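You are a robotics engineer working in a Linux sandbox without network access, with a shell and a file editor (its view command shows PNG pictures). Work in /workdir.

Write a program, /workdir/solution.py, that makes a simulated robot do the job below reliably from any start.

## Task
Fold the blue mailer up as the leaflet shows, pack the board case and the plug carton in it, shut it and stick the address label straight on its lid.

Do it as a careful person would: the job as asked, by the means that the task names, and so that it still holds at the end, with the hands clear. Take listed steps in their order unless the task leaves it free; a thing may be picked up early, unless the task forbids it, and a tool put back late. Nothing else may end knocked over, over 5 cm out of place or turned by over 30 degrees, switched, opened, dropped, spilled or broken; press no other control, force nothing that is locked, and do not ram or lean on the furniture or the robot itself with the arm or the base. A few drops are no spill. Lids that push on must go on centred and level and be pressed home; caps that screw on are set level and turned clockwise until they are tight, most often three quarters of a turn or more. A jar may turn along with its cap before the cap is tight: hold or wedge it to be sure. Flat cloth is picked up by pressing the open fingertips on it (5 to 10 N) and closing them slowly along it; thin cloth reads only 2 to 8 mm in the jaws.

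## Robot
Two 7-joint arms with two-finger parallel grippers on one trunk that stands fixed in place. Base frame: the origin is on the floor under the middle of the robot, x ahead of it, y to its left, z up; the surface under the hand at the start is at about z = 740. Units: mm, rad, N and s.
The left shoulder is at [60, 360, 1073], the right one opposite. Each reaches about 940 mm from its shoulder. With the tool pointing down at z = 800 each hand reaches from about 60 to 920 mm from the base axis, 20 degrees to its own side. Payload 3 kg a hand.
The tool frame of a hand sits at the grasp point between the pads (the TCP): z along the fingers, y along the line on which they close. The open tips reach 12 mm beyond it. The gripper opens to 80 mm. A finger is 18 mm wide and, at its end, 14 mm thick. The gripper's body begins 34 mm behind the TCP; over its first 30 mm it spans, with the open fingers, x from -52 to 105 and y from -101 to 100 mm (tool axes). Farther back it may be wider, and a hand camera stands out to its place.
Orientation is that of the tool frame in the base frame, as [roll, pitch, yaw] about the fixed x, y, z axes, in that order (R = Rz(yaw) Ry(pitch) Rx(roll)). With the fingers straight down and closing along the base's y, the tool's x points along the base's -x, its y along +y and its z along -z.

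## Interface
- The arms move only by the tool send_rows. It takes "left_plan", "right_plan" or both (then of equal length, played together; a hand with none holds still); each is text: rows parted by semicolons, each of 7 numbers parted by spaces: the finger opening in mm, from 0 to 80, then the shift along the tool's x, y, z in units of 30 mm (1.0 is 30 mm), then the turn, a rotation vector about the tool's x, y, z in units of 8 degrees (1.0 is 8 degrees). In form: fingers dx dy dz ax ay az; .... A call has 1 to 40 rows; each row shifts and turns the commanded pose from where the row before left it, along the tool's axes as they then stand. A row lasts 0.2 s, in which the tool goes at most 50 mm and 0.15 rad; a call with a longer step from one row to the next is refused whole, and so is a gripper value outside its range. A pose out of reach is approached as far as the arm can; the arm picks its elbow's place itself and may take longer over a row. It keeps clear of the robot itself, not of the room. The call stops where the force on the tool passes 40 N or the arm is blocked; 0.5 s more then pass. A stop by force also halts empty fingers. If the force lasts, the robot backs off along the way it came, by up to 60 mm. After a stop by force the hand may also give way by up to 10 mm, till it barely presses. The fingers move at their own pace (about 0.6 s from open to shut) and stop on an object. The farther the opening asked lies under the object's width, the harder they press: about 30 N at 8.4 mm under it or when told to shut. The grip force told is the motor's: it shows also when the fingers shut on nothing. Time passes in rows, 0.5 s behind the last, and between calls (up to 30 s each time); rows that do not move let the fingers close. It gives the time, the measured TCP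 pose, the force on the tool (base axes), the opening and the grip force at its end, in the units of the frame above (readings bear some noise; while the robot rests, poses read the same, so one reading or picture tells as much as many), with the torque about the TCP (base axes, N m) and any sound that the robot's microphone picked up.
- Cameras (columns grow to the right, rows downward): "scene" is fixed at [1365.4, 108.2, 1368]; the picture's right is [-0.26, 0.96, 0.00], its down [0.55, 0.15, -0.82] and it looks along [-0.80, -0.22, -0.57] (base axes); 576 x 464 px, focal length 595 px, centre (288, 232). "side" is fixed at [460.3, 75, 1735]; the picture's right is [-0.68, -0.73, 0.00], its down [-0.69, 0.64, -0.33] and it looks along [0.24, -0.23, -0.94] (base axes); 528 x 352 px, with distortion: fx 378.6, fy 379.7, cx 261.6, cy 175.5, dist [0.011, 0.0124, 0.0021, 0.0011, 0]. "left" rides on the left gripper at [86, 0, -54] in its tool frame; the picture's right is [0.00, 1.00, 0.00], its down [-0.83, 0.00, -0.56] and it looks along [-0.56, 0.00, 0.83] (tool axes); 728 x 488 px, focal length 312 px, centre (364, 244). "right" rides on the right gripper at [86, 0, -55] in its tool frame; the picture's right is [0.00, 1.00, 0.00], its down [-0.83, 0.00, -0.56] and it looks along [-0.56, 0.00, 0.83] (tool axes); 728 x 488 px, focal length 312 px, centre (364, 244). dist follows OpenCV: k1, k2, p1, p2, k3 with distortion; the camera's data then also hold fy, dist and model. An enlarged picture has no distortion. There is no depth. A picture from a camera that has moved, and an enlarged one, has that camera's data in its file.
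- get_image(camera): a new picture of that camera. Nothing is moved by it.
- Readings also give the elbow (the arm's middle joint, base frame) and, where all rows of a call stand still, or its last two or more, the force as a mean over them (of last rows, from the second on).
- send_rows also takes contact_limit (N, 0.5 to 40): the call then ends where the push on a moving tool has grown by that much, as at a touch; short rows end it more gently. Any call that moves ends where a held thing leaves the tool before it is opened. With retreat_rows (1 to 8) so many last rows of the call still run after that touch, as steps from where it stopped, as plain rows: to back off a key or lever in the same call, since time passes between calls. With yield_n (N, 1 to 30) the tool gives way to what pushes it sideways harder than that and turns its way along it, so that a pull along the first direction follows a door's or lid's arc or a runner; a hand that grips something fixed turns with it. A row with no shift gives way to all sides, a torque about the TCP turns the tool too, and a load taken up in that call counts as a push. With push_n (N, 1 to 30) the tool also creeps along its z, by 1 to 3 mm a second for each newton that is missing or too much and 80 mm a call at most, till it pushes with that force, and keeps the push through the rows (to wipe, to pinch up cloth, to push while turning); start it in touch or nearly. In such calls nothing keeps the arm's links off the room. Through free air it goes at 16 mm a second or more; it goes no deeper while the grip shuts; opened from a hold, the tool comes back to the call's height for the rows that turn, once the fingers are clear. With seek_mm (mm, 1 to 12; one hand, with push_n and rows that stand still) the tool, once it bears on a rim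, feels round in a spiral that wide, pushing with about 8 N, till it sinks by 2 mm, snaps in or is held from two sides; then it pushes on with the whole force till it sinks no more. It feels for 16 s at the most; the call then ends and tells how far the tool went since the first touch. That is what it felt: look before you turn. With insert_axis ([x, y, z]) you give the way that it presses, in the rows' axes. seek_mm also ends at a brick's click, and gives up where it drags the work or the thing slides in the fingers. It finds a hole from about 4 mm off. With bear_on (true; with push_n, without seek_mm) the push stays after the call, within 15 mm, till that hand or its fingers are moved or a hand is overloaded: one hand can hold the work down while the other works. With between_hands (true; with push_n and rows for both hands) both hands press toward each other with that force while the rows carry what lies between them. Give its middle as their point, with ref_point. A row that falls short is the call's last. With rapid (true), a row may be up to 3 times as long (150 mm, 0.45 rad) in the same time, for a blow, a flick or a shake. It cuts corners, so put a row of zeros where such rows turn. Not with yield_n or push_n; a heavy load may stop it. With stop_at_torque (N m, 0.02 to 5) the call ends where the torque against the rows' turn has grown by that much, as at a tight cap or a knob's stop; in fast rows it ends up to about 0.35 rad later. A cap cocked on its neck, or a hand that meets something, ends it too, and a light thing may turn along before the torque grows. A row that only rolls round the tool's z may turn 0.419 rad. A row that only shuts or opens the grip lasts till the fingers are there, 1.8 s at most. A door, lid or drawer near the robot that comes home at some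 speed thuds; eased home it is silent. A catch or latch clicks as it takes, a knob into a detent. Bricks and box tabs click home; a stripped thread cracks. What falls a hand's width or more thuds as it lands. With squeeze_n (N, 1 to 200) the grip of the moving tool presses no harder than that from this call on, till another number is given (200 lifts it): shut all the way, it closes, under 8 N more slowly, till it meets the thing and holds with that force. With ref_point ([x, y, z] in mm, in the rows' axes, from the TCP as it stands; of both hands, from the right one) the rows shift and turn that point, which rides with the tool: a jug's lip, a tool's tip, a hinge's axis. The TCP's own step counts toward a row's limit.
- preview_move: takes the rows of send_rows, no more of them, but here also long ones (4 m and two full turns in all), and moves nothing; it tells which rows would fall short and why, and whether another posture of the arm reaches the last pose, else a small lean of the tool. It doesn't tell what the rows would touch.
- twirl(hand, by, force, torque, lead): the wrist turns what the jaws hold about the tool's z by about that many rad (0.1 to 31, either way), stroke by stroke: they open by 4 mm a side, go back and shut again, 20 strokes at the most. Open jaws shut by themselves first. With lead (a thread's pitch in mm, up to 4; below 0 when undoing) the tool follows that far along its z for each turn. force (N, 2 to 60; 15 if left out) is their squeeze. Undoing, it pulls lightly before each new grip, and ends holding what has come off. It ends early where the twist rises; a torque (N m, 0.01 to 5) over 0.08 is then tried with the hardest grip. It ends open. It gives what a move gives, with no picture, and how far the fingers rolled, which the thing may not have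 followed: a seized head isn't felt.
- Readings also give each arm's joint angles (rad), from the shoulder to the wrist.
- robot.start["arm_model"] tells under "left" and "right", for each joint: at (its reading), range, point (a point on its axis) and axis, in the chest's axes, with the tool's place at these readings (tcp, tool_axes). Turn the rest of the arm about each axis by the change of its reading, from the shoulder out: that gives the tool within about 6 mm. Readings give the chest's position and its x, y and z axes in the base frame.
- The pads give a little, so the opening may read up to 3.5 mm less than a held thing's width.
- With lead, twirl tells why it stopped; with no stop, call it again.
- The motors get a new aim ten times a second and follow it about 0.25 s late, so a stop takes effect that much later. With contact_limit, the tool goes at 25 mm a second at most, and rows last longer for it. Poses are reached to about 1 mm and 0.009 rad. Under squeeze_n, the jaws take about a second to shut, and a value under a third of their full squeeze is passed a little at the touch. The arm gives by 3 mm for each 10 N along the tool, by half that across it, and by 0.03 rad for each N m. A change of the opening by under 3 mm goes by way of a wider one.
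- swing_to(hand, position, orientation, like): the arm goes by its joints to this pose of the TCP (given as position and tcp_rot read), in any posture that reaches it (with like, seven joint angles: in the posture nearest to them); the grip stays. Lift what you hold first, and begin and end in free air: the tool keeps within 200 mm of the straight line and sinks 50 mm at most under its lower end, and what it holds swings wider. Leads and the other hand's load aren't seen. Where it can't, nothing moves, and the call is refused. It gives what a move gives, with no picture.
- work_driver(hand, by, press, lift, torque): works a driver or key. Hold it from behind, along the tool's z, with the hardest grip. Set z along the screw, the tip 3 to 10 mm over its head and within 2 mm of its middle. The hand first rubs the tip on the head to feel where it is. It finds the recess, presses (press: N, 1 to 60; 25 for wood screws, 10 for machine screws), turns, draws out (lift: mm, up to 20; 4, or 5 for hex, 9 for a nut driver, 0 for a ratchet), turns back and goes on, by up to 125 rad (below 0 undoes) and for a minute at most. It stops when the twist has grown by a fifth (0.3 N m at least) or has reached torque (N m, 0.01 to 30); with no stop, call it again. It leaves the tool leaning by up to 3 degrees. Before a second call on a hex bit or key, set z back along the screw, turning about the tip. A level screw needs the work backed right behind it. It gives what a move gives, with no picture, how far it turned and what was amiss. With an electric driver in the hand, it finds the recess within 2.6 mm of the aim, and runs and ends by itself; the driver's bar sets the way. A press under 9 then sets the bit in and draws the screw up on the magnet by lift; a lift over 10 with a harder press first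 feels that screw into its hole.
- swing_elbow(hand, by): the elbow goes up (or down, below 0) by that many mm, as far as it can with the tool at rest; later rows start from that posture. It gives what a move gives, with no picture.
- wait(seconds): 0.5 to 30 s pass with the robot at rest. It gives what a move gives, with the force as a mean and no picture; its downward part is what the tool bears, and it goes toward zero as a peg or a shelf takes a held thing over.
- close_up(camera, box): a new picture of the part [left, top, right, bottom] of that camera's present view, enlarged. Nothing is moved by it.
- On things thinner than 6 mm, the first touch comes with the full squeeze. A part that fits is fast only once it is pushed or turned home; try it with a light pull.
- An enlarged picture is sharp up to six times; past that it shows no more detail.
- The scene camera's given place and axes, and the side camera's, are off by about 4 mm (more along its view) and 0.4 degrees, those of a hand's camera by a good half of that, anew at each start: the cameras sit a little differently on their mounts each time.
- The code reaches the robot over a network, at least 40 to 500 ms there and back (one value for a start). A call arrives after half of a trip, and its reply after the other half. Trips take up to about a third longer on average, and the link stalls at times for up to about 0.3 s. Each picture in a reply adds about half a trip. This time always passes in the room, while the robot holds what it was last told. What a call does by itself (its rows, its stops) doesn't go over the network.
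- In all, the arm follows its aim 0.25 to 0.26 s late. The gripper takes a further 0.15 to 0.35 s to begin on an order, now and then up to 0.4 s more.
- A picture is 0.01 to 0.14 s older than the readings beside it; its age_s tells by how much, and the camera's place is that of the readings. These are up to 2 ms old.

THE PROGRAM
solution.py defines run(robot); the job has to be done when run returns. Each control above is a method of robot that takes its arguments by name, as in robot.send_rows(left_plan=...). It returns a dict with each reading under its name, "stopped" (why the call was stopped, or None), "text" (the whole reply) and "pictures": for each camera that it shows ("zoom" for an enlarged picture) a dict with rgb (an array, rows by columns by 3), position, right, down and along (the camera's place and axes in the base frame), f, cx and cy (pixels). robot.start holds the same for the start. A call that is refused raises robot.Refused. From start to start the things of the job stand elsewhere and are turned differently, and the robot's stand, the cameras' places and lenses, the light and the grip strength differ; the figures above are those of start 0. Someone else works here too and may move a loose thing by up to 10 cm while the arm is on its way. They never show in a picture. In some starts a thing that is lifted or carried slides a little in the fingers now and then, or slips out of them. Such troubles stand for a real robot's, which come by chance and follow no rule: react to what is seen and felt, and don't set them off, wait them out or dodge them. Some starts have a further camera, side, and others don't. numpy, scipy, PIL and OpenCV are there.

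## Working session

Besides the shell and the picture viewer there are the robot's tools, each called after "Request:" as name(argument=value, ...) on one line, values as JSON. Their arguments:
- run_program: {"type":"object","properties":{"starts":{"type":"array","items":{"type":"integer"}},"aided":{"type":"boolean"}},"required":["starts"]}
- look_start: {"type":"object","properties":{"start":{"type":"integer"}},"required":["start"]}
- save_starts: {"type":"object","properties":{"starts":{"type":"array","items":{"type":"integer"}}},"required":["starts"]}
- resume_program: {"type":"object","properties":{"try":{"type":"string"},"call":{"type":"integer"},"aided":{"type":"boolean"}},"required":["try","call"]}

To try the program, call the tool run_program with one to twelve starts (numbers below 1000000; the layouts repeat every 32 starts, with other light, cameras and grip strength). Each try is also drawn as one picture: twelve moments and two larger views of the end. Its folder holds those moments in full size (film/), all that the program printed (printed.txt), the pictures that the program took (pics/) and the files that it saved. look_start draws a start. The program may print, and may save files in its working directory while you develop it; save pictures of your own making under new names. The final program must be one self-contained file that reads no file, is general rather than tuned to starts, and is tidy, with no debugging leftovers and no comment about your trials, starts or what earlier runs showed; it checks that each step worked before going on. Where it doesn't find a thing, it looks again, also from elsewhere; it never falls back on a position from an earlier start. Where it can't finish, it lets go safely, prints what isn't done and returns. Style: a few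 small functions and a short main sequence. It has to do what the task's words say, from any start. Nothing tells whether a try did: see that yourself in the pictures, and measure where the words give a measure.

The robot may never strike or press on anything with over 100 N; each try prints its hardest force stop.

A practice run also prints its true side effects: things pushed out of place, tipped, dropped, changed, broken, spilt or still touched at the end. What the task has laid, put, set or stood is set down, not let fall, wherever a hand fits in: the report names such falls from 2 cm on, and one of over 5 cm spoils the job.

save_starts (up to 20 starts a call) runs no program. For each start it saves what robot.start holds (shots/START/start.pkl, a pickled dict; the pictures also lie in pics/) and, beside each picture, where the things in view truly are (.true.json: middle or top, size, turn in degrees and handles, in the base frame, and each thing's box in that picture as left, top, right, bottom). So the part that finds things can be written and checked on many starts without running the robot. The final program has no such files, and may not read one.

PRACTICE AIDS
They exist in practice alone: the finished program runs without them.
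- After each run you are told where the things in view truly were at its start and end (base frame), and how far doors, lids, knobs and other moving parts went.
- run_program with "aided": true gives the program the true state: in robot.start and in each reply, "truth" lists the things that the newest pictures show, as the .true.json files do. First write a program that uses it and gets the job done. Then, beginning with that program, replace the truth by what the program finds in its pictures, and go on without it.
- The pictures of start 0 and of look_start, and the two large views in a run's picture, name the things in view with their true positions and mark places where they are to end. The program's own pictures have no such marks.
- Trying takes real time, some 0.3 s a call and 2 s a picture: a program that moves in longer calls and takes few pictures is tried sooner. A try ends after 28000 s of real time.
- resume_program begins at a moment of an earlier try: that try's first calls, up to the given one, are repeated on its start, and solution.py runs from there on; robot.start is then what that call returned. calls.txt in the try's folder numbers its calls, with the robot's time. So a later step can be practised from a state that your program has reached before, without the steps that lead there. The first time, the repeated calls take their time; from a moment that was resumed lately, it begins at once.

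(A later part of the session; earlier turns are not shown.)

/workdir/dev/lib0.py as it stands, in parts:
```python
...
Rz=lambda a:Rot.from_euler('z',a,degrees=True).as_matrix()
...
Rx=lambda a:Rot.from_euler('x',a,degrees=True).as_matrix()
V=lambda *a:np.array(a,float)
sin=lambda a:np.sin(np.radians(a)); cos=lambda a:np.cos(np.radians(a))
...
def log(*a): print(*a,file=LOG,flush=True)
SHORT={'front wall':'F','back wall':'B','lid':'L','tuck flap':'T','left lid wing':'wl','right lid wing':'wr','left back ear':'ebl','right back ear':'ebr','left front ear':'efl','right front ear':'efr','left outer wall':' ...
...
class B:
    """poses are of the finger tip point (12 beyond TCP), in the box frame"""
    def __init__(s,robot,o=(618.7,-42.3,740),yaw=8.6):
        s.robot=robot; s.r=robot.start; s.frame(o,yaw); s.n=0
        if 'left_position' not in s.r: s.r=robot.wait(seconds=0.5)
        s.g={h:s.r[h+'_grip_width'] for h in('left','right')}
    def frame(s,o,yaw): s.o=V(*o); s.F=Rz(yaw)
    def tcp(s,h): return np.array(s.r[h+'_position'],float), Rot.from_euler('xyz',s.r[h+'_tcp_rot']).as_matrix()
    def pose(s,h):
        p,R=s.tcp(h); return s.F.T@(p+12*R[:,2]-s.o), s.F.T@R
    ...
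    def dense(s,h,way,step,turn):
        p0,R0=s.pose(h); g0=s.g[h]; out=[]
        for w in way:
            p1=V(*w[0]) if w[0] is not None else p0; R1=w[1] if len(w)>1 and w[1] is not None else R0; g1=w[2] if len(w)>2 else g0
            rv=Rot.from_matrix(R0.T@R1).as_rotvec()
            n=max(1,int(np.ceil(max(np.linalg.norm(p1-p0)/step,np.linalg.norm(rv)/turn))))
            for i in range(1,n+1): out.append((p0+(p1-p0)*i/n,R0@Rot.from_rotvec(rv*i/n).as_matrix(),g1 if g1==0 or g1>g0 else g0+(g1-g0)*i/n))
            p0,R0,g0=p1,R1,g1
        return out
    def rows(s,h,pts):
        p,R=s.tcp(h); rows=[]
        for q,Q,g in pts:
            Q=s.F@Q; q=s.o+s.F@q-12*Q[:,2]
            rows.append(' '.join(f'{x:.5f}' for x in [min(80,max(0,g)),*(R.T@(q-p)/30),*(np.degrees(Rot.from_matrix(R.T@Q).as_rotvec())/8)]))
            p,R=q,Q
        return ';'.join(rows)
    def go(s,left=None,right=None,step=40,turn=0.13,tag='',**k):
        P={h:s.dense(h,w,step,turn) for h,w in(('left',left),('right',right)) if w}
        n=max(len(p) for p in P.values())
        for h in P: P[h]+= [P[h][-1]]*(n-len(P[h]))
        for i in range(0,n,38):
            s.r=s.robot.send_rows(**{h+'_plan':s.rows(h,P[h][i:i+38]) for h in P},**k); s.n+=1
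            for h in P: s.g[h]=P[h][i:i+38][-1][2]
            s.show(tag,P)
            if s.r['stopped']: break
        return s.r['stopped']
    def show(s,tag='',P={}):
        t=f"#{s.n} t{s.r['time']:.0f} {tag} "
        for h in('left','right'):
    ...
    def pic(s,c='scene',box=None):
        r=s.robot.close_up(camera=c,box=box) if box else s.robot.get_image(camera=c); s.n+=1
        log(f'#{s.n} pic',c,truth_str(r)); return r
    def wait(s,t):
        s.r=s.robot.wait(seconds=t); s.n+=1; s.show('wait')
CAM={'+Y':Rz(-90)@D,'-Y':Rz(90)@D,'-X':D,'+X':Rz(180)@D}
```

```bash
cd /workdir; cat >> dev/lib0.py <<'E'
def ang(b,key):
    for t in b.r.get('truth') or []:
        if SHORT.get(t['name'].replace('blue mailer ',''))==key: return t['now']
    return float('nan')
E
cat > dev/e1.py <<'E'
def run(robot):
    b=B(robot)
    RL=CAM['+Y']; RR=Rx(15)@CAM['-Y']
    b.go(left=[((0,160,150),RL,0),((40,135,15),RL,0)],right=[((0,-30,150),RR,0),((0,-30,15),RR,0)])
    b.go(left=[((40,135,10),RL,0)],right=[((0,-30,10),RR,0)])
    b.go(right=[((0,-30,-2),)],step=2,contact_limit=3,tag='touch')
    b.go(right=[(None,)]*5,push_n=15,bear_on=True,tag='bear')
    for pre in (2,4):
        b.go(left=[((40,130,8),)],step=20)
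        b.go(left=[((40,130,-4),)],step=2,contact_limit=2,tag='touch')
        b.go(left=[((40,123.5-pre,0),)],step=2,tag='edge')
        for a in (5,10,20,30,45,60):
            b.go(left=[((40,56.3+9-pre+58.2*cos(a)-a/30,58*sin(a)),)],step=3,tag=f'a{a}')
            if a>=10 and ang(b,'F')<2: break
        if ang(b,'F')>20: break
    b.pic('left')
    b.go(left=[(b.pose('left')[0]+V(0,30,0),)],step=10)
    b.wait(2)
    b.pic('scene')
E
cat dev/lib0.py dev/e1.py > solution.py
```

```text
(no output)
```

Request:
run_program(starts=[0], aided=true)

```text
start 0: the program ran to its end; ended at 38 s after 24 calls; force stops 1, the hardest at 40 N; side effects: ship box is still touched; picture: runs/007_start0/film.png
truly, at the start (base frame, mm): blue mailer middle [619.0, -42.0, 741.0], turned -171.0 degrees; board case middle [910.0, -261.0, 748.0], turned 99.0 degrees; blue mailer inside top [619.0, -46.0, 743.0], turned -171.0 degrees; plug carton middle [837.0, -142.0, 748.0], turned -177.0 degrees; address label middle [420.0, -212.0, 815.0], turned -172.0 degrees; label feeder middle [425.0, -253.0, 777.0], turned -172.0 degrees; blue mailer right lid wing middle [542.0, -227.0, 741.0], turned to 0.0 degrees (shut 90.0, open 0.0); blue mailer right back ear middle [518.0, -143.0, 741.0], turned to 0.0 degrees (shut 90.0, open 0.0); blue mailer lid middle [644.0, -211.0, 741.0], turned to -0.0 degrees (shut 90.0, open 0.0); blue mailer tuck flap middle [656.0, -291.0, 741.0], turned to -0.0 degrees (shut 90.0, open 0.0); leaflet middle [695.0, -433.0, 873.0], turned 180.0 degrees; blue mailer right wall top middle [465.0, -66.0, 741.0], turned to 0.0 degrees (shut 90.0, open 0.0); blue mailer right inner wall middle [433.0, -71.0, 741.0],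 turned to 0.0 degrees (shut 90.0, open 0.0); blue mailer back wall middle [632.0, -128.0, 741.0], turned to -0.0 degrees (shut 90.0, open 0.0); blue mailer right outer wall middle [497.0, -61.0, 741.0], turned to -0.0 degrees (shut 90.0, open 0.0); blue mailer front wall middle [606.0, 42.0, 741.0], turned to 0.0 degrees (shut 90.0, open 0.0)
truly, at the end (base frame, mm): blue mailer middle [622.0, -48.0, 741.0], turned -173.0 degrees; board case middle [910.0, -261.0, 748.0], turned 99.0 degrees; blue mailer inside top [623.0, -52.0, 743.0], turned -173.0 degrees; plug carton middle [837.0, -142.0, 748.0], turned -177.0 degrees; address label middle [420.0, -212.0, 815.0], turned -172.0 degrees; blue mailer back wall middle [633.0, -133.0, 742.0], turned to 0.0 degrees (shut 90.0, open 0.0); blue mailer front wall middle [612.0, 37.0, 744.0], turned to 4.4 degrees (shut 90.0, open 0.0); blue mailer left front ear middle [726.0, 50.0, 744.0], turned to 0.0 degrees (shut 90.0, open 0.0); blue mailer left outer wall middle [744.0, -33.0, 742.0], turned to 0.1 degrees (shut 90.0, open 0.0); blue mailer right outer wall middle [500.0, -63.0, 742.0], turned to 0.5 degrees (shut 90.0, open 0.0); blue mailer left back ear middle [747.0, -118.0, 742.0], turned to 0.2 degrees (shut 90.0, open 0.0); blue mailer right back ear middle [519.0, -146.0, 742.0], turned to 0.2 degrees (shut 90.0, open 0.0); blue mailer lid middle [643.0, -217.0, 742.0], turned to -0.1 degrees (shut 90.0, open 0.0); blue mailer left wall top middle [777.0, -29.0, 742.0], turned to 0.0 degrees (shut 90.0, open 0.0); blue mailer right wall top middle [467.0, -67.0, 742.0], turned to -0.1 degrees (shut 90.0, open 0.0); blue mailer right front ear middle [498.0, 22.0, 744.0], turned to 0.0 degrees (shut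 90.0, open 0.0)
truly, parts that move: blue mailer right lid wing turns from 90 (shut) to 0 (open) degrees: 0 at the start, 0 to 0 on the way, 0 at the end; blue mailer right back ear turns from 90 (shut) to 0 (open) degrees: 0 at the start, 0 to 0.2 on the way, 0.2 at the end; blue mailer lid turns from 90 (shut) to 0 (open) degrees: -0 at the start, -0.1 to -0 on the way, -0.1 at the end; blue mailer tuck flap turns from 90 (shut) to 0 (open) degrees: -0 at the start, -0 to -0 on the way, -0 at the end; blue mailer right wall top turns from 90 (shut) to 0 (open) degrees: 0 at the start, -0.1 to 0 on the way, -0.1 at the end; blue mailer right inner wall turns from 90 (shut) to 0 (open) degrees: 0 at the start, 0 to 0 on the way, 0 at the end; blue mailer back wall turns from 90 (shut) to 0 (open) degrees: -0 at the start, -0 to 0.7 on the way, 0 at the end; blue mailer right outer wall turns from 90 (shut) to 0 (open) degrees: -0 at the start, -0 to 0.6 on the way, 0.5 at the end
```

```bash
cd /workdir; cat $(ls -d runs/* | tail -1)/log.txt | cut -c1-170
```

```text
#1 t4  L[ 40.1 134.   14.9] e1.0/0 g0 fl[0.4 0.4 0.5] R[ -1.3 -29.8  14.9] e1.3/0 g0 fr[-0.6  0.5  1.6]  M[619, -42, 741]/9/0  
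#2 t5  L[ 40.4 135.5   9.3] e0.9/0 g0 fl[-0.2 -0.2  0.5] R[  0.5 -30.1   8.8] e1.3/0 g0 fr[-1.   0.1  1. ]  M[619, -42, 741]/9/0  
#3 t7 touch fl[0.3 0.6 0. ] R[ -0.2 -29.3   5.6] e7.6/1 g0 fr[-0.6  0.2 -0.1]  M[619, -42, 741]/9/0 stopped in row 5 (right hand): the force on the tool changed by as muc
#4 t9 bear fl[-0.6 -0.3  0. ] R[  0.4 -29.2   5.4] e0.7/0 g0 fr[-8.8 -3.9 14.4]  M[619, -42, 741]/9/0  
#5 t10  L[ 39.3 130.7   7.7] e1.0/0 g0 fl[ 0.3  0.9 -0.8] fr[-8.6 -3.5 14.2]  M[619, -42, 741]/9/0  
#6 t12 touch L[ 39.9 129.4   0.5] e4.5/0 g0 fl[-1.   0.2  1.6] fr[-7.8 -3.8 14.3]  M[619, -42, 741]/9/0 stopped in row 6 (left hand): the force on the tool changed by as 
#7 t13 edge L[ 40.7 124.    1. ] e2.8/0 g0 fl[-0.5  3.9  0.1] fr[-8.4 -3.8 13.9]  M[619, -42, 741]/9/0  
#8 t14 a5 L[ 40.8 123.8   4.2] e3.0/0 g0 fl[ 1.6  7.2 -0.4] fr[-8.4 -4.2 13.2]  F=3 M[619, -42, 741]/9/0  
#9 t16 a10 L[ 41.4 122.2   9.1] e2.5/0 g0 fl[ 2.2 12.1 -0.3] fr[-6.7 -5.  12.9]  F=8 M[620, -43, 742]/8/0  
#10 t17 a20 L[ 41.  119.1  19.8] e2.0/0 g0 fl[ 4.1 15.4 -0.7] fr[-6.5 -6.1 13.5]  B=1 F=15 M[620, -44, 742]/8/1  
#11 t19 a30 L[ 36.8 104.2  29.8] e9.1/1 g0 fl[-0.6  0.6  0.5] fr[-5.1 -5.2 13.1]  M[620, -44, 741]/8/0  
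#12 t20  L[ 39.2 129.9   8.9] e1.2/0 g0 fl[-0.8 -0.3  0.3] fr[-5.5 -5.6 15.1]  M[620, -44, 741]/8/0  
#13 t22 touch L[ 40.  130.8   0.7] e4.8/0 g0 fl[ 1.2 -0.1 -0.2] fr[-3.3 -4.6 13.8]  M[621, -44, 741]/8/0 stopped in row 6 (left hand): the force on the tool changed by as
#14 t24 edge L[ 40.2 121.9   0.4] e2.4/0 g0 fl[-3.6  7.9  6.2] fr[-4.1 -3.6 13.9]  M[621, -44, 741]/8/0  
#15 t25 a5 L[ 40.3 121.5   1.7] e4.1/0 g0 fl[-0.1  9.4 -1.3] fr[-4.9 -4.7 13.7]  F=1 M[621, -44, 741]/8/0  
#16 t26 a10 L[ 42.  119.1  10.2] e2.2/0 g0 fl[ 1.8 14.5 -0.7] fr[-3.6 -6.4 13.5]  F=10 M[621, -45, 742]/7/0  
#17 t28 a20 L[ 40.3 116.   21.8] e2.1/0 g0 fl[ 3.2 13.6  0.8] fr[-4.9 -6.8 14.5]  F=20 M[621, -46, 741]/7/0  
#18 t29 a30 L[ 40.4 109.6  26.9] e2.4/1 g0 fl[-0.  -1.4  0.3] fr[ 0.9  0.3 -0.1]  F=4 M[622, -48, 741]/7/0 Or=1 stopped in row 3 (right hand): the force on the tool passe
#19 t31 a45 L[ 39.7 101.7  40.7] e0.8/0 g0 fl[-0.5  0.6 -0.9] fr[ 0.3 -1.1  1.2]  F=4 M[622, -48, 741]/7/0  stops so far: 1, the hardest at 40 N
#20 t33 a60 L[40.7 87.3 50.7] e1.4/0 g0 fl[-0.7 -0.2  0.1] fr[-0.2  0.1  1.2]  F=4 M[622, -48, 741]/7/0  stops so far: 1, the hardest at 40 N
#21 pic left F=4 M[622, -48, 741]/7/0
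#22 t35  L[ 40.2 119.   50.8] e1.8/0 g0 fl[0.4 0.4 0.1] fr[-1.  -0.4  0. ]  F=4 M[622, -48, 741]/7/0  stops so far: 1, the hardest at 40 N
#23 t37 wait fl[1.1 0.  0.5] fr[-0.5 -0.6  1.2]  F=4 M[622, -48, 741]/7/0  stops so far: 1, the hardest at 40 N
#24 pic scene F=4 M[622, -48, 741]/7/0
```

View /workdir/runs/007_start0/film.png

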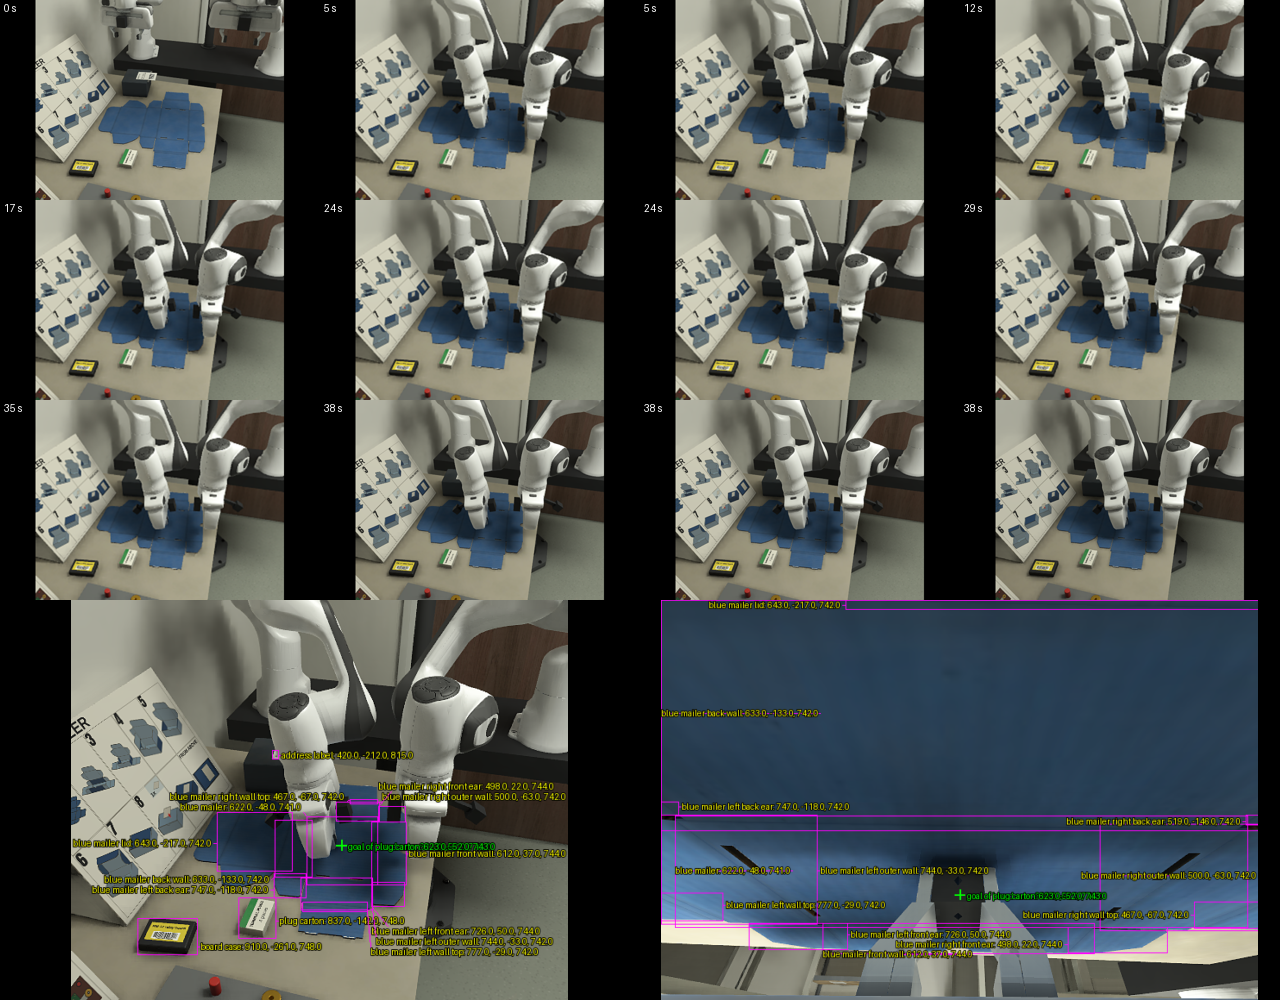

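```bash
cd /workdir; grep '^#18' runs/007_start0/log.txt; ls runs/007_start0/film; python3 -c "
from PIL import Image; import glob
print(Image.open(glob.glob('runs/007_start0/film/*')[0]).size)"
```

```text
#18 t29 a30 L[ 40.4 109.6  26.9] e2.4/1 g0 fl[-0.  -1.4  0.3] fr[ 0.9  0.3 -0.1]  F=4 M[622, -48, 741]/7/0 Or=1 stopped in row 3 (right hand): the force on the tool passed its limit at 40 N (the readings are from after the stop); the commanded pose is now the measured one stops so far: 1, the hardest at 40 N
00_0s.png
01_5s.png
02_5s.png
03_12s.png
04_17s.png
05_24s.png
06_24s.png
07_29s.png
08_35s.png
09_38s.png
10_38s.png
11_38s.png
(640, 400)
```

```bash
cd /workdir; cat > dev/e1.py <<'E'
def run(robot):
    b=B(robot)
    RL=CAM['+Y']; RR=Rx(25)@CAM['-Y']
    b.go(left=[((0,160,150),RL,0),((40,135,15),RL,0)],right=[((0,-30,150),RR,0),((0,-5,20),RR,0)])
    b.go(right=[((0,-5,-2),)],step=2,contact_limit=3,tag='touch')
    b.go(right=[(None,)]*5,push_n=15,bear_on=True,tag='bear')
    for pre in (3,4):
        b.go(left=[((20,130,8),)],step=20)
        b.go(left=[((20,130,-4),)],step=2,contact_limit=2,tag='touch')
        b.go(left=[((20,123.5-pre,-.5),)],step=3,tag='edge')
        b.go(left=[((20,56.3+9-pre+58.2*cos(a)-a/12,58*sin(a)-.5-a/30),) for a in range(6,49,6)],tag='lift')
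        if ang(b,'F')>20: break
    b.go(left=[(b.pose('left')[0]+V(0,30,0),)],step=10)
    b.wait(2)
    R=Rx(-45)@RL
    def at(a,r=45,off=6): return (20,56.3+r*cos(a)+off*sin(a),1.5+r*sin(a)-off*cos(a))
    if ang(b,'F')>15:
        b.go(left=[((20,135,25),R),((20,125,9),R),((20,106,9),R)],step=10,tag='under')
        for top in (60,90,110,130):
            a0=int(ang(b,'F'))
            b.go(left=[(at(a),R) for a in np.linspace(a0,top,8)]+[(None,)]*3,tag=f'to{top}')
            b.go(left=[(at(a),R) for a in np.linspace(top,top-45,5)],tag=f'back')
            b.wait(3)
        b.wait(20)
    b.pic('scene')
E
cat dev/lib0.py dev/e1.py > solution.py; cat > lg <<'E'
#!/bin/bash
cat $(ls -d /workdir/runs/* | tail -1)/log.txt | sed 's/the force on the tool changed by as much.*/touch/; s/stops so far.*//' | cut -c1-${1:-200}
E
chmod +x lg
```

```text
(no output)
```

Request:
run_program(starts=[0], aided=true)

```text
start 0: the program ran to its end; ended at 27 s after 14 calls; force stops 2, the hardest at 40 N; side effects: ship box is still touched; picture: runs/008_start0/film.png
truly, at the start (base frame, mm): blue mailer middle [619.0, -42.0, 741.0], turned -171.0 degrees; board case middle [910.0, -261.0, 748.0], turned 99.0 degrees; blue mailer inside top [619.0, -46.0, 743.0], turned -171.0 degrees; plug carton middle [837.0, -142.0, 748.0], turned -177.0 degrees; address label middle [420.0, -212.0, 815.0], turned -172.0 degrees; label feeder middle [425.0, -253.0, 777.0], turned -172.0 degrees; blue mailer right lid wing middle [542.0, -227.0, 741.0], turned to 0.0 degrees (shut 90.0, open 0.0); blue mailer right back ear middle [518.0, -143.0, 741.0], turned to 0.0 degrees (shut 90.0, open 0.0); blue mailer lid middle [644.0, -211.0, 741.0], turned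 to -0.0 degrees (shut 90.0, open 0.0); blue mailer tuck flap middle [656.0, -291.0, 741.0], turned to -0.0 degrees (shut 90.0, open 0.0); leaflet middle [695.0, -433.0, 873.0], turned 180.0 degrees; blue mailer right wall top middle [465.0, -66.0, 741.0], turned to 0.0 degrees (shut 90.0, open 0.0); blue mailer right inner wall middle [433.0, -71.0, 741.0], turned to 0.0 degrees (shut 90.0, open 0.0); blue mailer back wall middle [632.0, -128.0, 741.0], turned to -0.0 degrees (shut 90.0, open 0.0); blue mailer right outer wall middle [497.0, -61.0, 741.0], turned to -0.0 degrees (shut 90.0, open 0.0); blue mailer front wall middle [606.0, 42.0, 741.0], turned to 0.0 degrees (shut 90.0, open 0.0)
truly, at the end (base frame, mm): blue mailer middle [620.0, -47.0, 741.0], turned -172.0 degrees; board case middle [910.0, -261.0, 748.0], turned 99.0 degrees; blue mailer inside top [621.0, -51.0, 743.0], turned -172.0 degrees; plug carton middle [837.0, -142.0, 748.0], turned -177.0 degrees; address label middle [420.0, -212.0, 815.0], turned -172.0 degrees; blue mailer front wall middle [608.0, 38.0, 742.0], turned to 0.1 degrees (shut 90.0, open 0.0); blue mailer back wall middle [632.0, -132.0, 742.0], turned to 0.0 degrees (shut 90.0, open 0.0); blue mailer left front ear middle [722.0, 53.0, 742.0], turned to 0.0 degrees (shut 90.0, open 0.0); blue mailer left outer wall middle [742.0, -30.0, 742.0], turned to 0.3 degrees (shut 90.0, open 0.0); blue mailer right outer wall middle [498.0, -64.0, 742.0], turned to 0.2 degrees (shut 90.0, open 0.0); blue mailer left back ear middle [745.0, -115.0, 742.0], turned to 0.0 degrees (shut 90.0, open 0.0); blue mailer right back ear middle [518.0, -147.0, 742.0], turned to 0.2 degrees (shut 90.0, open 0.0); blue mailer right front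 ear middle [495.0, 21.0, 742.0], turned to 0.0 degrees (shut 90.0, open 0.0); blue mailer left wall top middle [775.0, -26.0, 742.0], turned to 0.0 degrees (shut 90.0, open 0.0); blue mailer right wall top middle [466.0, -68.0, 742.0], turned to -0.1 degrees (shut 90.0, open 0.0); blue mailer lid middle [643.0, -216.0, 742.0], turned to -0.1 degrees (shut 90.0, open 0.0)
truly, parts that move: blue mailer right lid wing turns from 90 (shut) to 0 (open) degrees: 0 at the start, 0 to 0 on the way, 0 at the end; blue mailer right back ear turns from 90 (shut) to 0 (open) degrees: 0 at the start, 0 to 0.2 on the way, 0.2 at the end; blue mailer lid turns from 90 (shut) to 0 (open) degrees: -0 at the start, -0.1 to -0 on the way, -0.1 at the end; blue mailer tuck flap turns from 90 (shut) to 0 (open) degrees: -0 at the start, -0 to -0 on the way, -0 at the end; blue mailer right wall top turns from 90 (shut) to 0 (open) degrees: 0 at the start, -0.1 to 0 on the way, -0.1 at the end; blue mailer right inner wall turns from 90 (shut) to 0 (open) degrees: 0 at the start, 0 to 0 on the way, 0 at the end; blue mailer back wall turns from 90 (shut) to 0 (open) degrees: -0 at the start, -0 to 0.1 on the way, 0 at the end; blue mailer right outer wall turns from 90 (shut) to 0 (open) degrees: -0 at the start, -0 to 0.2 on the way, 0.2 at the end
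```

```bash
cd /workdir; ./lg
```

```text
#1 t4  L[ 40.1 133.7  15.2] e1.3/0 g0 fl[0.4 0.4 0.4] R[-0.7 -4.5 19.2] e1.1/0 g0 fr[-0.5  0.4  1.5]  M[619, -42, 741]/9/0  
#2 t7 touch fl[ 0.5  0.5 -0.8] R[-0.  -4.2  6.8] e8.9/0 g0 fr[-0.1 -0.2 -0.1]  M[619, -42, 741]/9/0 stopped in row 9 (right hand): touch
#3 t9 bear fl[-0.5 -0.1  0.4] R[ 0.3 -4.   6.5] e0.5/0 g0 fr[-6.5 -6.8 13.9]  M[619, -42, 741]/9/0  
#4 t10  L[ 19.3 129.8   8.7] e1.0/0 g0 fl[ 0.7 -0.3  0.2] fr[-5.5 -6.  13.9]  M[619, -42, 741]/9/0  
#5 t12 touch L[ 20.3 130.2   0.6] e4.6/0 g0 fl[-0.1  0.1  0.3] fr[-4.9 -6.8 13. ]  M[619, -42, 741]/9/0 stopped in row 6 (left hand): touch
#6 t14 edge L[ 19.8 124.1   0.3] e3.7/0 g0 fl[-1.8  7.9  4.1] fr[-6.1 -6.1 13.8]  M[619, -42, 741]/9/0  
#7 t15 lift L[ 21.  118.7  12.3] e35.9/0 g0 fl[-0.5 -0.7  0. ] fr[-0.1 -0.3  0.4]  M[620, -47, 741]/8/0 stopped in row 5 (right hand): the force on the tool passed its limit at 40 N (the readings are 
#8 t16  L[ 20.8 130.8   8.1] e1.1/0 g0 fl[ 0.1 -0.7  0.5] fr[-0.9 -0.3  0.4]  M[620, -47, 741]/8/0  
#9 t18 touch L[ 20.2 131.1   0.4] e4.5/0 g0 fl[ 0.1 -0.1  0.6] fr[0.3 0.6 0.4]  M[620, -47, 741]/8/0 stopped in row 7 (left hand): touch
#10 t20 edge L[ 19.3 126.    0.6] e6.7/0 g13 fl[-0.6 -0.8  0.2] fr[0.1 0.1 0.7]  M[620, -47, 741]/8/0 stopped in row 3 (left hand): the force on the tool passed its limit at 40 N (the readings are fro
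#11 t22 lift L[21.1 96.2 40.9] e1.1/0 g0 fl[-0.3  0.2 -0.6] fr[0.3 0.6 1. ]  M[620, -47, 741]/8/0  
#12 t23  L[ 22.  127.   40.1] e1.4/0 g0 fl[-1.  -0.5 -0.4] fr[ 0.  -0.4  0.7]  M[620, -47, 741]/8/0  
#13 t26 wait fl[-0.8  0.6 -0.5] fr[-0.3 -1.   0.7]  M[620, -47, 741]/8/0  
#14 pic scene M[620, -47, 741]/8/0
```

```bash
cd /workdir; cat > dev/e1.py <<'E'
def run(robot):
    b=B(robot)
    RR=CAM['-Y']
    b.go(right=[((0,-30,150),RR,0),((0,-5,15),RR,0)])
    log('width',b.r['right_grip_width'],b.r['right_finger_force'])
    b.go(right=[((0,-5,-2),)],step=2,contact_limit=3,tag='touch')
    log('width',b.r['right_grip_width'],b.r['right_finger_force'])
    b.go(right=[((0,-5,10),)],tag='up')
    log('width',b.r['right_grip_width'],b.r['right_finger_force'])
    b.go(right=[((0,-5,10),RR,70)]*6,tag='open')
    b.go(right=[((0,-5,-2),)],step=2,contact_limit=3,tag='touch')
    log('width',b.r['right_grip_width'],b.r['right_finger_force'])
    b.go(right=[((0,-5,6),)],tag='up')
    log('width',b.r['right_grip_width'],b.r['right_finger_force'])
    b.go(right=[(None,)]*8,push_n=6,tag='push')
    b.wait(1)
    p=b.pose('right')[0]
    for i in range(1,4):
        b.go(right=[(p+V(0,5*i,0),)]*1+[(None,)]*2,step=2,push_n=6,tag='drag')
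    b.go(right=[(p+V(0,0,0),Rz(-8.6)@RR)]*1+[(None,)]*2,step=4,turn=0.03,push_n=6,tag='drag')
    b.go(right=[(p+V(0,0,0),RR)]*1+[(None,)]*2,step=4,turn=0.03,push_n=6,tag='drag')
    b.go(right=[((0,-5,20),),((-50,-25,20),Rx(25)@RR,0)],step=10)
    b.go(right=[(None,)]*12,push_n=15,bear_on=True,tag='bear')
    RL=Rx(5)@D
    def outer(y,z,w=40): return V(30,y,z)-RL[:,1]*w/2
    log(RL)
    RL=Rx(-5)@D
    b.go(left=[((30,160,150),RL,60),(outer(124,15,60),)])
    b.go(left=[(outer(124,6,60),)])
    b.go(left=[(None,)]*6,push_n=2,tag='push')
    b.go(left=[(b.pose('left')[0]+V(0,0,0.8),)])
    b.go(left=[(None,None,0)]*3,squeeze_n=5,tag='squeeze')
    log('width',b.r['left_grip_width'],b.r['left_finger_force'])
    p=b.pose('left')[0]
    for a in (10,25,45):
        b.go(left=[(p+V(0,-58*(1-cos(a)),58*sin(a)),)],step=5,tag=f'a{a}')
        log('width',b.r['left_grip_width'],b.r['left_finger_force'])
    b.pic('scene')
    b.go(left=[(None,None,80)]*3)
    b.wait(2)
E
cat dev/lib0.py dev/e1.py > solution.py
```

```text
(no output)
```

Request:
run_program(starts=[0], aided=true)

```text
start 0: the program ran to its end; ended at 54 s after 26 calls; force stops 0; side effects: ship box is still touched; picture: runs/009_start0/film.png
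truly, at the start (base frame, mm): blue mailer middle [619.0, -42.0, 741.0], turned -171.0 degrees; board case middle [910.0, -261.0, 748.0], turned 99.0 degrees; blue mailer inside top [619.0, -46.0, 743.0], turned -171.0 degrees; plug carton middle [837.0, -142.0, 748.0], turned -177.0 degrees; address label middle [420.0, -212.0, 815.0], turned -172.0 degrees; label feeder middle [425.0, -253.0, 777.0], turned -172.0 degrees; blue mailer right lid wing middle [542.0, -227.0, 741.0], turned to 0.0 degrees (shut 90.0, open 0.0); blue mailer right back ear middle [518.0, -143.0, 741.0], turned to 0.0 degrees (shut 90.0, open 0.0); blue mailer lid middle [644.0, -211.0, 741.0], turned to -0.0 degrees (shut 90.0, open 0.0); blue mailer tuck flap middle [656.0, -291.0, 741.0], turned to -0.0 degrees (shut 90.0, open 0.0); leaflet middle [695.0, -433.0, 873.0], turned 180.0 degrees; blue mailer right wall top middle [465.0, -66.0, 741.0], turned to 0.0 degrees (shut 90.0, open 0.0); blue mailer right inner wall middle [433.0, -71.0, 741.0], turned to 0.0 degrees (shut 90.0, open 0.0); blue mailer back wall middle [632.0, -128.0, 741.0], turned to -0.0 degrees (shut 90.0, open 0.0); blue mailer right outer wall middle [497.0, -61.0, 741.0], turned to -0.0 degrees (shut 90.0, open 0.0); blue mailer front wall middle [606.0, 42.0, 741.0], turned to 0.0 degrees (shut 90.0, open 0.0)
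truly, at the end (base frame, mm): blue mailer middle [621.0, -43.0, 741.0], turned -172.0 degrees; board case middle [910.0, -261.0, 748.0], turned 99.0 degrees; blue mailer inside top [621.0, -47.0, 743.0], turned -172.0 degrees; plug carton middle [837.0, -142.0, 748.0], turned -177.0 degrees; address label middle [420.0, -212.0, 815.0], turned -172.0 degrees; blue mailer front wall middle [609.0, 42.0, 742.0], turned to 1.1 degrees (shut 90.0, open 0.0); blue mailer right outer wall middle [499.0, -59.0, 742.0], turned to 0.0 degrees (shut 90.0, open 0.0); blue mailer back wall middle [632.0, -128.0, 741.0], turned to 0.0 degrees (shut 90.0, open 0.0); blue mailer right back ear middle [518.0, -142.0, 742.0], turned to 0.1 degrees (shut 90.0, open 0.0); blue mailer left front ear middle [723.0, 56.0, 742.0], turned to 0.0 degrees (shut 90.0, open 0.0); blue mailer right wall top middle [466.0, -63.0, 742.0], turned to 0.0 degrees (shut 90.0, open 0.0); blue mailer right front ear middle [496.0, 26.0, 742.0], turned to 0.0 degrees (shut 90.0, open 0.0); blue mailer left outer wall middle [742.0, -27.0, 742.0], turned to 0.0 degrees (shut 90.0, open 0.0); blue mailer right inner wall middle [434.0, -68.0, 742.0], turned to 0.0 degrees (shut 90.0, open 0.0); blue mailer lid middle [643.0, -212.0, 742.0], turned to -0.0 degrees (shut 90.0, open 0.0); blue mailer right lid wing middle [540.0, -226.0, 742.0], turned to 0.0 degrees (shut 90.0, open 0.0)
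truly, parts that move: blue mailer right lid wing turns from 90 (shut) to 0 (open) degrees: 0 at the start, 0 to 0 on the way, 0 at the end; blue mailer right back ear turns from 90 (shut) to 0 (open) degrees: 0 at the start, 0 to 0.1 on the way, 0.1 at the end; blue mailer lid turns from 90 (shut) to 0 (open) degrees: -0 at the start, -0 to -0 on the way, -0 at the end; blue mailer tuck flap turns from 90 (shut) to 0 (open) degrees: -0 at the start, -0 to -0 on the way, -0 at the end; blue mailer right wall top turns from 90 (shut) to 0 (open) degrees: 0 at the start, 0 to 0 on the way, 0 at the end; blue mailer right inner wall turns from 90 (shut) to 0 (open) degrees: 0 at the start, 0 to 0 on the way, 0 at the end; blue mailer back wall turns from 90 (shut) to 0 (open) degrees: -0 at the start, -0 to -0 on the way, 0 at the end; blue mailer right outer wall turns from 90 (shut) to 0 (open) degrees: -0 at the start, -0 to -0 on the way, 0 at the end
```

```bash
cd /workdir; ./lg
```

```text
#1 t4  fl[-0.6  0.1  0.7] R[ 2.3 -5.2 13.7] e2.6/0 g0 fr[ 0.6 -0.1  0.6]  M[619, -42, 741]/9/0  
width 0.2 23.9
#2 t6 touch fl[0.5 1.1 0.4] R[-0.8 -5.7  3.4] e5.5/0 g0 fr[ 0.4  0.4 -0.6]  M[619, -42, 741]/9/0 stopped in row 7 (right hand): touch
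width 0.2 23.7
#3 t8 up fl[ 0.6 -0.2  0.2] R[-0.  -4.5  9.3] e0.8/0 g0 fr[-0.2 -0.2 -0.4]  M[619, -42, 741]/9/0  
width 0.2 23.5
#4 t9 open fl[-0.2  0.1 -0.6] R[ 0.2 -4.9 10.6] e0.6/0 g70 fr[-0.4 -0.2 -0.5]  M[619, -42, 741]/9/0  
#5 t11 touch fl[0.4 0.4 0.7] R[-0.8 -5.   3.5] e5.6/0 g70 fr[-1.7  1.1  0.4]  M[619, -42, 741]/9/0 stopped in row 6 (right hand): touch
width 69.6 0.0
#6 t12 up fl[-0.5  0.4  0.8] R[-1.  -5.   5.9] e1.0/0 g70 fr[-0.2 -0.1  0.1]  M[619, -42, 741]/9/0  
width 69.6 0.1
#7 t15 push fl[ 0.9 -0.   0.3] R[-0.5 -4.9  3.3] e2.6/0 g69 fr[-1.9 -0.4  4.7]  M[619, -42, 741]/9/0  
#8 t16 wait fl[0.2 0.2 0.6] fr[-1.4 -1.4  4.7]  M[619, -42, 741]/9/0  
#9 t18 drag fl[0.6 0.2 0.5] R[0.  0.1 3.3] e0.6/0 g70 fr[-0.3 -3.8  4.3]  M[619, -41, 741]/9/0  
#10 t20 drag fl[-1.1 -0.  -0.8] R[-1.   5.7  3.2] e0.7/0 g70 fr[-1.8 -4.   6.5]  M[619, -40, 741]/9/0  
#11 t22 drag fl[ 0.6 -1.   0. ] R[-0.9  9.6  3.3] e0.6/0 g69 fr[-2.  -5.2  8.2]  M[619, -39, 741]/9/0  
#12 t24 drag fl[0.2 0.4 0.3] R[-1.1 -1.7  3.4] e3.2/1 g69 fr[-0.2  3.5  4.9]  M[619, -42, 741]/8/0  
#13 t26 drag fl[-0.7 -0.8  0.5] R[-0.3 -5.6  3. ] e0.8/1 g70 fr[-0.4  2.   6.2]  M[619, -42, 741]/8/0  
#14 t28  fl[-0.1  0.6  0.1] R[-48.8 -25.5  20.3] e1.3/0 g0 fr[0.1 0.9 0.1]  M[619, -42, 741]/8/0  
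#15 t31 bear fl[-0.4 -0.   0. ] R[-49.  -19.8   6.5] e14.9/0 g0 fr[-6.1 -4.8 15.8]  M[619, -42, 741]/8/0  
[[-1.   0.   0. ]
 [ 0.   1.   0.1]
 [ 0.   0.1 -1. ]]
#16 t34  L[31.5 93.7 17.3] e1.5/0 g60 fl[-0.4 -0.1 -0.1] fr[-5.5 -4.6 15.2]  M[620, -42, 741]/8/0  
#17 t35  L[29.6 93.2  7.5] e1.5/0 g60 fl[-0.5  0.4  0.4] fr[-5.9 -5.3 15. ]  M[620, -42, 741]/8/0  
#18 t37 push L[28.8 93.5  4. ] e3.6/0 g60 fl[-0.3  0.3  2.9] fr[-5.1 -5.9 15.3]  M[620, -42, 741]/8/0  
#19 t38  L[28.8 93.   3.9] e1.0/0 g60 fl[-1.6  1.   2.6] fr[-5.9 -4.1 14.1]  M[620, -42, 741]/8/0  
#20 t44 squeeze L[31.  97.2  2.8] e4.9/1 g32 fl[ 1.7  9.5 -0.3] fr[-5.2 -5.3 15.6]  M[620, -43, 741]/8/0  
width 32.5 3.9
#21 t46 a10 L[29.2 91.7 13.1] e5.0/1 g19 fl[0.4 0.4 0.2] fr[-5.  -5.6 15. ]  F=1 M[620, -43, 741]/8/0  
width 18.7 0.2
#22 t47 a25 L[31.  93.2 28.9] e2.1/0 g0 fl[-0.4 -0.6  0.4] fr[-4.6 -5.2 15.7]  F=1 M[620, -43, 741]/8/0  
width 0.0 23.4
#23 t49 a45 L[31.6 79.9 43.4] e0.8/0 g0 fl[-0.3 -0.5  0.8] fr[-4.7 -5.5 14.7]  F=1 M[620, -43, 741]/8/0  
width 0.0 22.8
#24 pic scene F=1 M[620, -43, 741]/8/0
#25 t51  L[31.  80.4 42.9] e0.9/0 g80 fl[-0.1 -0.2 -0.1] fr[-4.3 -4.5 14.9]  F=1 M[621, -43, 741]/8/0  
#26 t54 wait fl[ 0.3 -0.1 -0.4] fr[-4.9 -5.1 14.7]  F=1 M[621, -43, 741]/8/0  
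```

```bash
cd /workdir; python3 - <<'E'
s=open('dev/lib0.py').read()
s=s.replace("""        s.g={h:s.r[h+'_grip_width'] for h in('left','right')}
""","""        s.g={h:s.r[h+'_grip_width'] for h in('left','right')}
        s.cmd={h:s.pose(h) for h in('left','right')}
    def sync(s,h): s.cmd[h]=s.pose(h)
""")
s=s.replace("p0,R0=s.pose(h); g0=s.g[h]; out=[]","p0,R0=s.cmd[h]; g0=s.g[h]; out=[]")
s=s.replace("""        p,R=s.tcp(h); rows=[]
""","""        p,R=s.cmd[h]; R=s.F@R; p=s.o+s.F@p-12*R[:,2]; rows=[]
""")
s=s.replace("""            s.show(tag,P)
""","""            s.show(tag,P)
            for h in P:
                s.cmd[h]=P[h][i:i+38][-1][:2]
                if s.r['stopped'] or 'push_n' in k: s.sync(h)
""")
s+='''
def state(b,*keys): return ' '.join(f'{k}={ang(b,k):.1f}' for k in keys)
'''
open('dev/lib0.py','w').write(s)
E
cat > dev/e1.py <<'E'
def run(robot):
    b=B(robot)
    RL=Rx(2)@D; RR=Rx(20)@CAM['-Y']
    b.go(left=[((0,160,150),RL,0),((20,135,15),RL,0)],right=[((0,-30,150),RR,0),((0,-15,20),RR,0)])
    log(robot.preview_move(left_plan='0 0 0 0.1 0 0 0'))
    b.go(left=[(None,)],right=[(None,)])
    b.go(right=[(None,)]*8,push_n=18,bear_on=True,tag='bear')
    for pre in (6,8):
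        b.go(left=[((20,132,6),)],step=20)
        b.go(left=[((20,132,-4),)],step=2,contact_limit=2,tag='touch')
        z=b.pose('left')[0][2]
        b.go(left=[((20,128.5-pre,z),)],step=3,tag='edge')
        b.go(left=[((20,56.3+14-pre+58.2*cos(a),z+58*sin(a)),) for a in range(3,16,4)],tag='lift')
        b.go(left=[((20,56.3+14-pre+58.2*cos(a),z+58*sin(a)),) for a in range(20,49,6)],tag='lift')
        if ang(b,'F')>20: break
    b.go(left=[(b.cmd['left'][0]+V(0,30,-10),)],step=5)
    b.wait(2)
    R=Rx(-45)@CAM['+Y']
    def at(a,r=45,off=6): return (20,56.3+r*cos(a)+off*sin(a),1.5+r*sin(a)-off*cos(a))
    if ang(b,'F')>15:
        b.go(left=[((20,145,40),CAM['+Y']),((20,135,25),R),((20,125,9),R),((20,106,9),R)],step=10,tag='under')
        for top in (60,90,110,130):
            a0=int(ang(b,'F'))
            b.go(left=[(at(a),R) for a in np.linspace(a0,top,8)]+[(None,)]*3,tag=f'to{top}')
            b.go(left=[(at(a),R) for a in np.linspace(top,top-45,5)],tag=f'back')
            b.wait(3)
        b.wait(20)
    b.pic('scene')
E
cat dev/lib0.py dev/e1.py > solution.py
```

```text
(no output)
```

Request:
run_program(starts=[0], aided=true)

```text
start 0: the program ran to its end; ended at 29 s after 17 calls; force stops 1, the hardest at 40 N; side effects: none; picture: runs/010_start0/film.png
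truly, at the start (base frame, mm): blue mailer middle [619.0, -42.0, 741.0], turned -171.0 degrees; board case middle [910.0, -261.0, 748.0], turned 99.0 degrees; blue mailer inside top [619.0, -46.0, 743.0], turned -171.0 degrees; plug carton middle [837.0, -142.0, 748.0], turned -177.0 degrees; address label middle [420.0, -212.0, 815.0], turned -172.0 degrees; label feeder middle [425.0, -253.0, 777.0], turned -172.0 degrees; blue mailer right lid wing middle [542.0, -227.0, 741.0], turned to 0.0 degrees (shut 90.0, open 0.0); blue mailer right back ear middle [518.0, -143.0, 741.0], turned to 0.0 degrees (shut 90.0, open 0.0); blue mailer lid middle [644.0, -211.0, 741.0], turned to -0.0 degrees (shut 90.0, open 0.0); blue mailer tuck flap middle [656.0, -291.0, 741.0], turned to -0.0 degrees (shut 90.0, open 0.0); leaflet middle [695.0, -433.0, 873.0], turned 180.0 degrees; blue mailer right wall top middle [465.0, -66.0, 741.0], turned to 0.0 degrees (shut 90.0, open 0.0); blue mailer right inner wall middle [433.0, -71.0, 741.0], turned to 0.0 degrees (shut 90.0, open 0.0); blue mailer back wall middle [632.0, -128.0, 741.0], turned to -0.0 degrees (shut 90.0, open 0.0); blue mailer right outer wall middle [497.0, -61.0, 741.0], turned to -0.0 degrees (shut 90.0, open 0.0); blue mailer front wall middle [606.0, 42.0, 741.0], turned to 0.0 degrees (shut 90.0, open 0.0)
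truly, at the end (base frame, mm): blue mailer middle [620.0, -49.0, 741.0], turned -172.0 degrees; board case middle [910.0, -261.0, 748.0], turned 99.0 degrees; blue mailer inside top [621.0, -53.0, 743.0], turned -172.0 degrees; plug carton middle [837.0, -142.0, 748.0], turned -177.0 degrees; address label middle [420.0, -212.0, 815.0], turned -172.0 degrees; blue mailer front wall middle [608.0, 36.0, 742.0], turned to 0.1 degrees (shut 90.0, open 0.0); blue mailer back wall middle [632.0, -134.0, 741.0], turned to -0.0 degrees (shut 90.0, open 0.0); blue mailer left front ear middle [722.0, 51.0, 742.0], turned to 0.0 degrees (shut 90.0, open 0.0); blue mailer right outer wall middle [498.0, -66.0, 742.0], turned to 0.0 degrees (shut 90.0, open 0.0); blue mailer left outer wall middle [742.0, -32.0, 742.0], turned to 0.5 degrees (shut 90.0, open 0.0); blue mailer right back ear middle [518.0, -149.0, 742.0], turned to 0.0 degrees (shut 90.0, open 0.0); blue mailer left back ear middle [746.0, -117.0, 742.0], turned to 0.0 degrees (shut 90.0, open 0.0); blue mailer right front ear middle [495.0, 19.0, 742.0], turned to 0.0 degrees (shut 90.0, open 0.0); blue mailer right wall top middle [466.0, -71.0, 742.0], turned to -0.0 degrees (shut 90.0, open 0.0); blue mailer left wall top middle [775.0, -27.0, 742.0], turned to 0.0 degrees (shut 90.0, open 0.0); blue mailer lid middle [644.0, -218.0, 742.0], turned to 0.0 degrees (shut 90.0, open 0.0)
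truly, parts that move: blue mailer right lid wing turns from 90 (shut) to 0 (open) degrees: 0 at the start, 0 to 0 on the way, 0 at the end; blue mailer right back ear turns from 90 (shut) to 0 (open) degrees: 0 at the start, 0 to 0 on the way, 0 at the end; blue mailer lid turns from 90 (shut) to 0 (open) degrees: -0 at the start, -0 to -0 on the way, 0 at the end; blue mailer tuck flap turns from 90 (shut) to 0 (open) degrees: -0 at the start, -0 to -0 on the way, -0 at the end; blue mailer right wall top turns from 90 (shut) to 0 (open) degrees: 0 at the start, 0 to 0 on the way, -0 at the end; blue mailer right inner wall turns from 90 (shut) to 0 (open) degrees: 0 at the start, 0 to 0 on the way, 0 at the end; blue mailer back wall turns from 90 (shut) to 0 (open) degrees: -0 at the start, -0 to -0 on the way, -0 at the end; blue mailer right outer wall turns from 90 (shut) to 0 (open) degrees: -0 at the start, -0 to 0.1 on the way, 0 at the end
```

```bash
cd /workdir; ./lg 260
```

```text
#1 t4  L[ 23.1 136.1  16. ] e3.4/0 g0 fl[0.5 0.4 0.4] R[ -0.4 -14.8  19.9] e0.4/0 g0 fr[-0.4  0.4  1.5]  M[619, -42, 741]/9/0  
{'stopped': None, 'text': 'every row is in reach', 'every row is in reach': '', 'truth': [{'name': 'blue mailer', 'centre': [619.0, -42.0, 741.0], 'size': [186.0, 113.0, 3.0], 'yaw': -171.0, 'tilt': 0, 'foot_top_z': [740.0, 743.0]}, {'name': 'board case', 'cen
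#2 t6  L[ 23.1 136.1  15.9] e3.4/0 g0 fl[ 0.5  0.5 -0.8] R[ -0.8 -14.9  19.7] e0.8/0 g0 fr[ 0.6 -0.2  0.2]  M[619, -42, 741]/9/0  
#3 t8 bear fl[-0.5 -0.1  0.4] R[ -1.  -10.7   6. ] e14.7/0 g0 fr[-8.2 -7.7 15.3]  M[619, -42, 741]/9/0  
#4 t9  L[ 22.  133.1   7.6] e2.8/0 g0 fl[0.3 0.5 0.6] fr[-8.2 -7.8 16.9]  M[619, -42, 741]/9/0  
#5 t11 touch L[ 19.8 132.9   1. ] e5.1/0 g0 fl[-0.2 -0.2  0.2] fr[-7.2 -8.2 15.1]  M[619, -42, 741]/9/0 stopped in row 5 (left hand): touch
#6 t12 edge L[ 20.2 127.9   0.9] e5.4/0 g0 fl[-2.6 14.1  5.7] fr[-9.5 -8.  17.9]  M[619, -42, 741]/9/0  
#7 t13 lift L[ 20.9 126.9   1.3] e16.0/0 g0 fl[ 0.2 -0.1 -0.7] fr[-0.7 -0.3  1.3]  F=1 M[620, -46, 741]/8/0 Ol=1 stopped in row 2 (right hand): the force on the tool passed its limit at 40 N (the readings are from after the stop); the commanded pose is now the
#8 t15 lift L[ 21.2 111.1  40.1] e5.2/0 g0 fl[ 0.9 10.2 -0.9] fr[-1.1 -9.8  1.1]  F=1 M[620, -46, 741]/8/0 Ol=1  
#9 t17  L[ 19.8 133.    5.2] e1.3/0 g0 fl[-0.2 -0.6  0.3] fr[-1.2  1.3  2.5]  F=1 M[620, -45, 741]/8/0 Ol=1  
#10 t18 touch L[ 20.  133.1   0.7] e4.8/0 g0 fl[0.2 0.6 0.3] fr[-0.3 -0.2  0.2]  F=1 M[620, -45, 741]/8/0 Ol=1 stopped in row 4 (left hand): touch
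#11 t20 edge L[ 20.6 121.9   0.8] e1.5/0 g0 fl[0.  4.9 2. ] fr[-0.1 -3.2  0.1]  M[620, -49, 742]/8/0  
#12 t22 lift L[ 20.3 120.   14.2] e2.1/0 g0 fl[-0.3  5.4 -2.7] fr[-0.7 -6.1  1.9]  M[620, -49, 742]/8/0  
#13 t23 lift L[ 21.4 111.2  38.5] e7.6/0 g0 fl[ 1.2 11.9 -2.1] fr[ -0.9 -11.5   1.6]  M[620, -49, 742]/8/0  
#14 t26  L[ 19.9 133.8  31.1] e0.4/0 g0 fl[-0.  -0.1 -0.7] fr[-0.1  0.1 -0.5]  M[620, -49, 741]/8/0  
#15 t28 wait fl[ 0.5 -0.2 -0.2] fr[-0.6 -0.5  0.3]  M[620, -49, 741]/8/0  
#16 pic scene M[620, -49, 741]/8/0
```

```bash
cd /workdir; python3 - <<'E'
import glob,cv2,numpy as np,pickle
out=pickle.load(open('runs/005_start0/fing.pkl','rb'))
ims=[]
for r,zz,_ in (out[0],out[3]):
    P=np.array(r['right_position'])
    s=2.5
    xs=np.arange(-130,130,1/s); zs=np.arange(200,-18,-1/s)
    X,Z=np.meshgrid(xs,zs)
    W=np.stack([P[0]+X+2.5,P[1]+0*X,P[2]+Z],-1)-zz['position']
    d=W@zz['along']
    u=zz['cx']+zz['f']*(W@zz['right'])/d; v=zz['cy']+zz['f']*(W@zz['down'])/d
    im=cv2.remap(zz['rgb'][...,::-1].copy(),(u-.5).astype('f4'),(v-.5).astype('f4'),cv2.INTER_CUBIC)
    im=(255*(im/255.)**0.7).astype('u1')
    for x in range(-120,130,20):
        for z in range(0,200,20): cv2.circle(im,(int((x+130)*s),int((200-z)*s)),1,(0,0,255),-1)
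        cv2.putText(im,str(x),(int((x+130)*s)-10,12),0,.4,(0,0,255))
    for x in range(0,200,20): cv2.putText(im,str(x),(0,int((200-x)*s)),0,.4,(0,0,255))
    ims.append(im)
cv2.imwrite('dev/b.png',np.hstack(ims))
E
```

```text
(no output)
```

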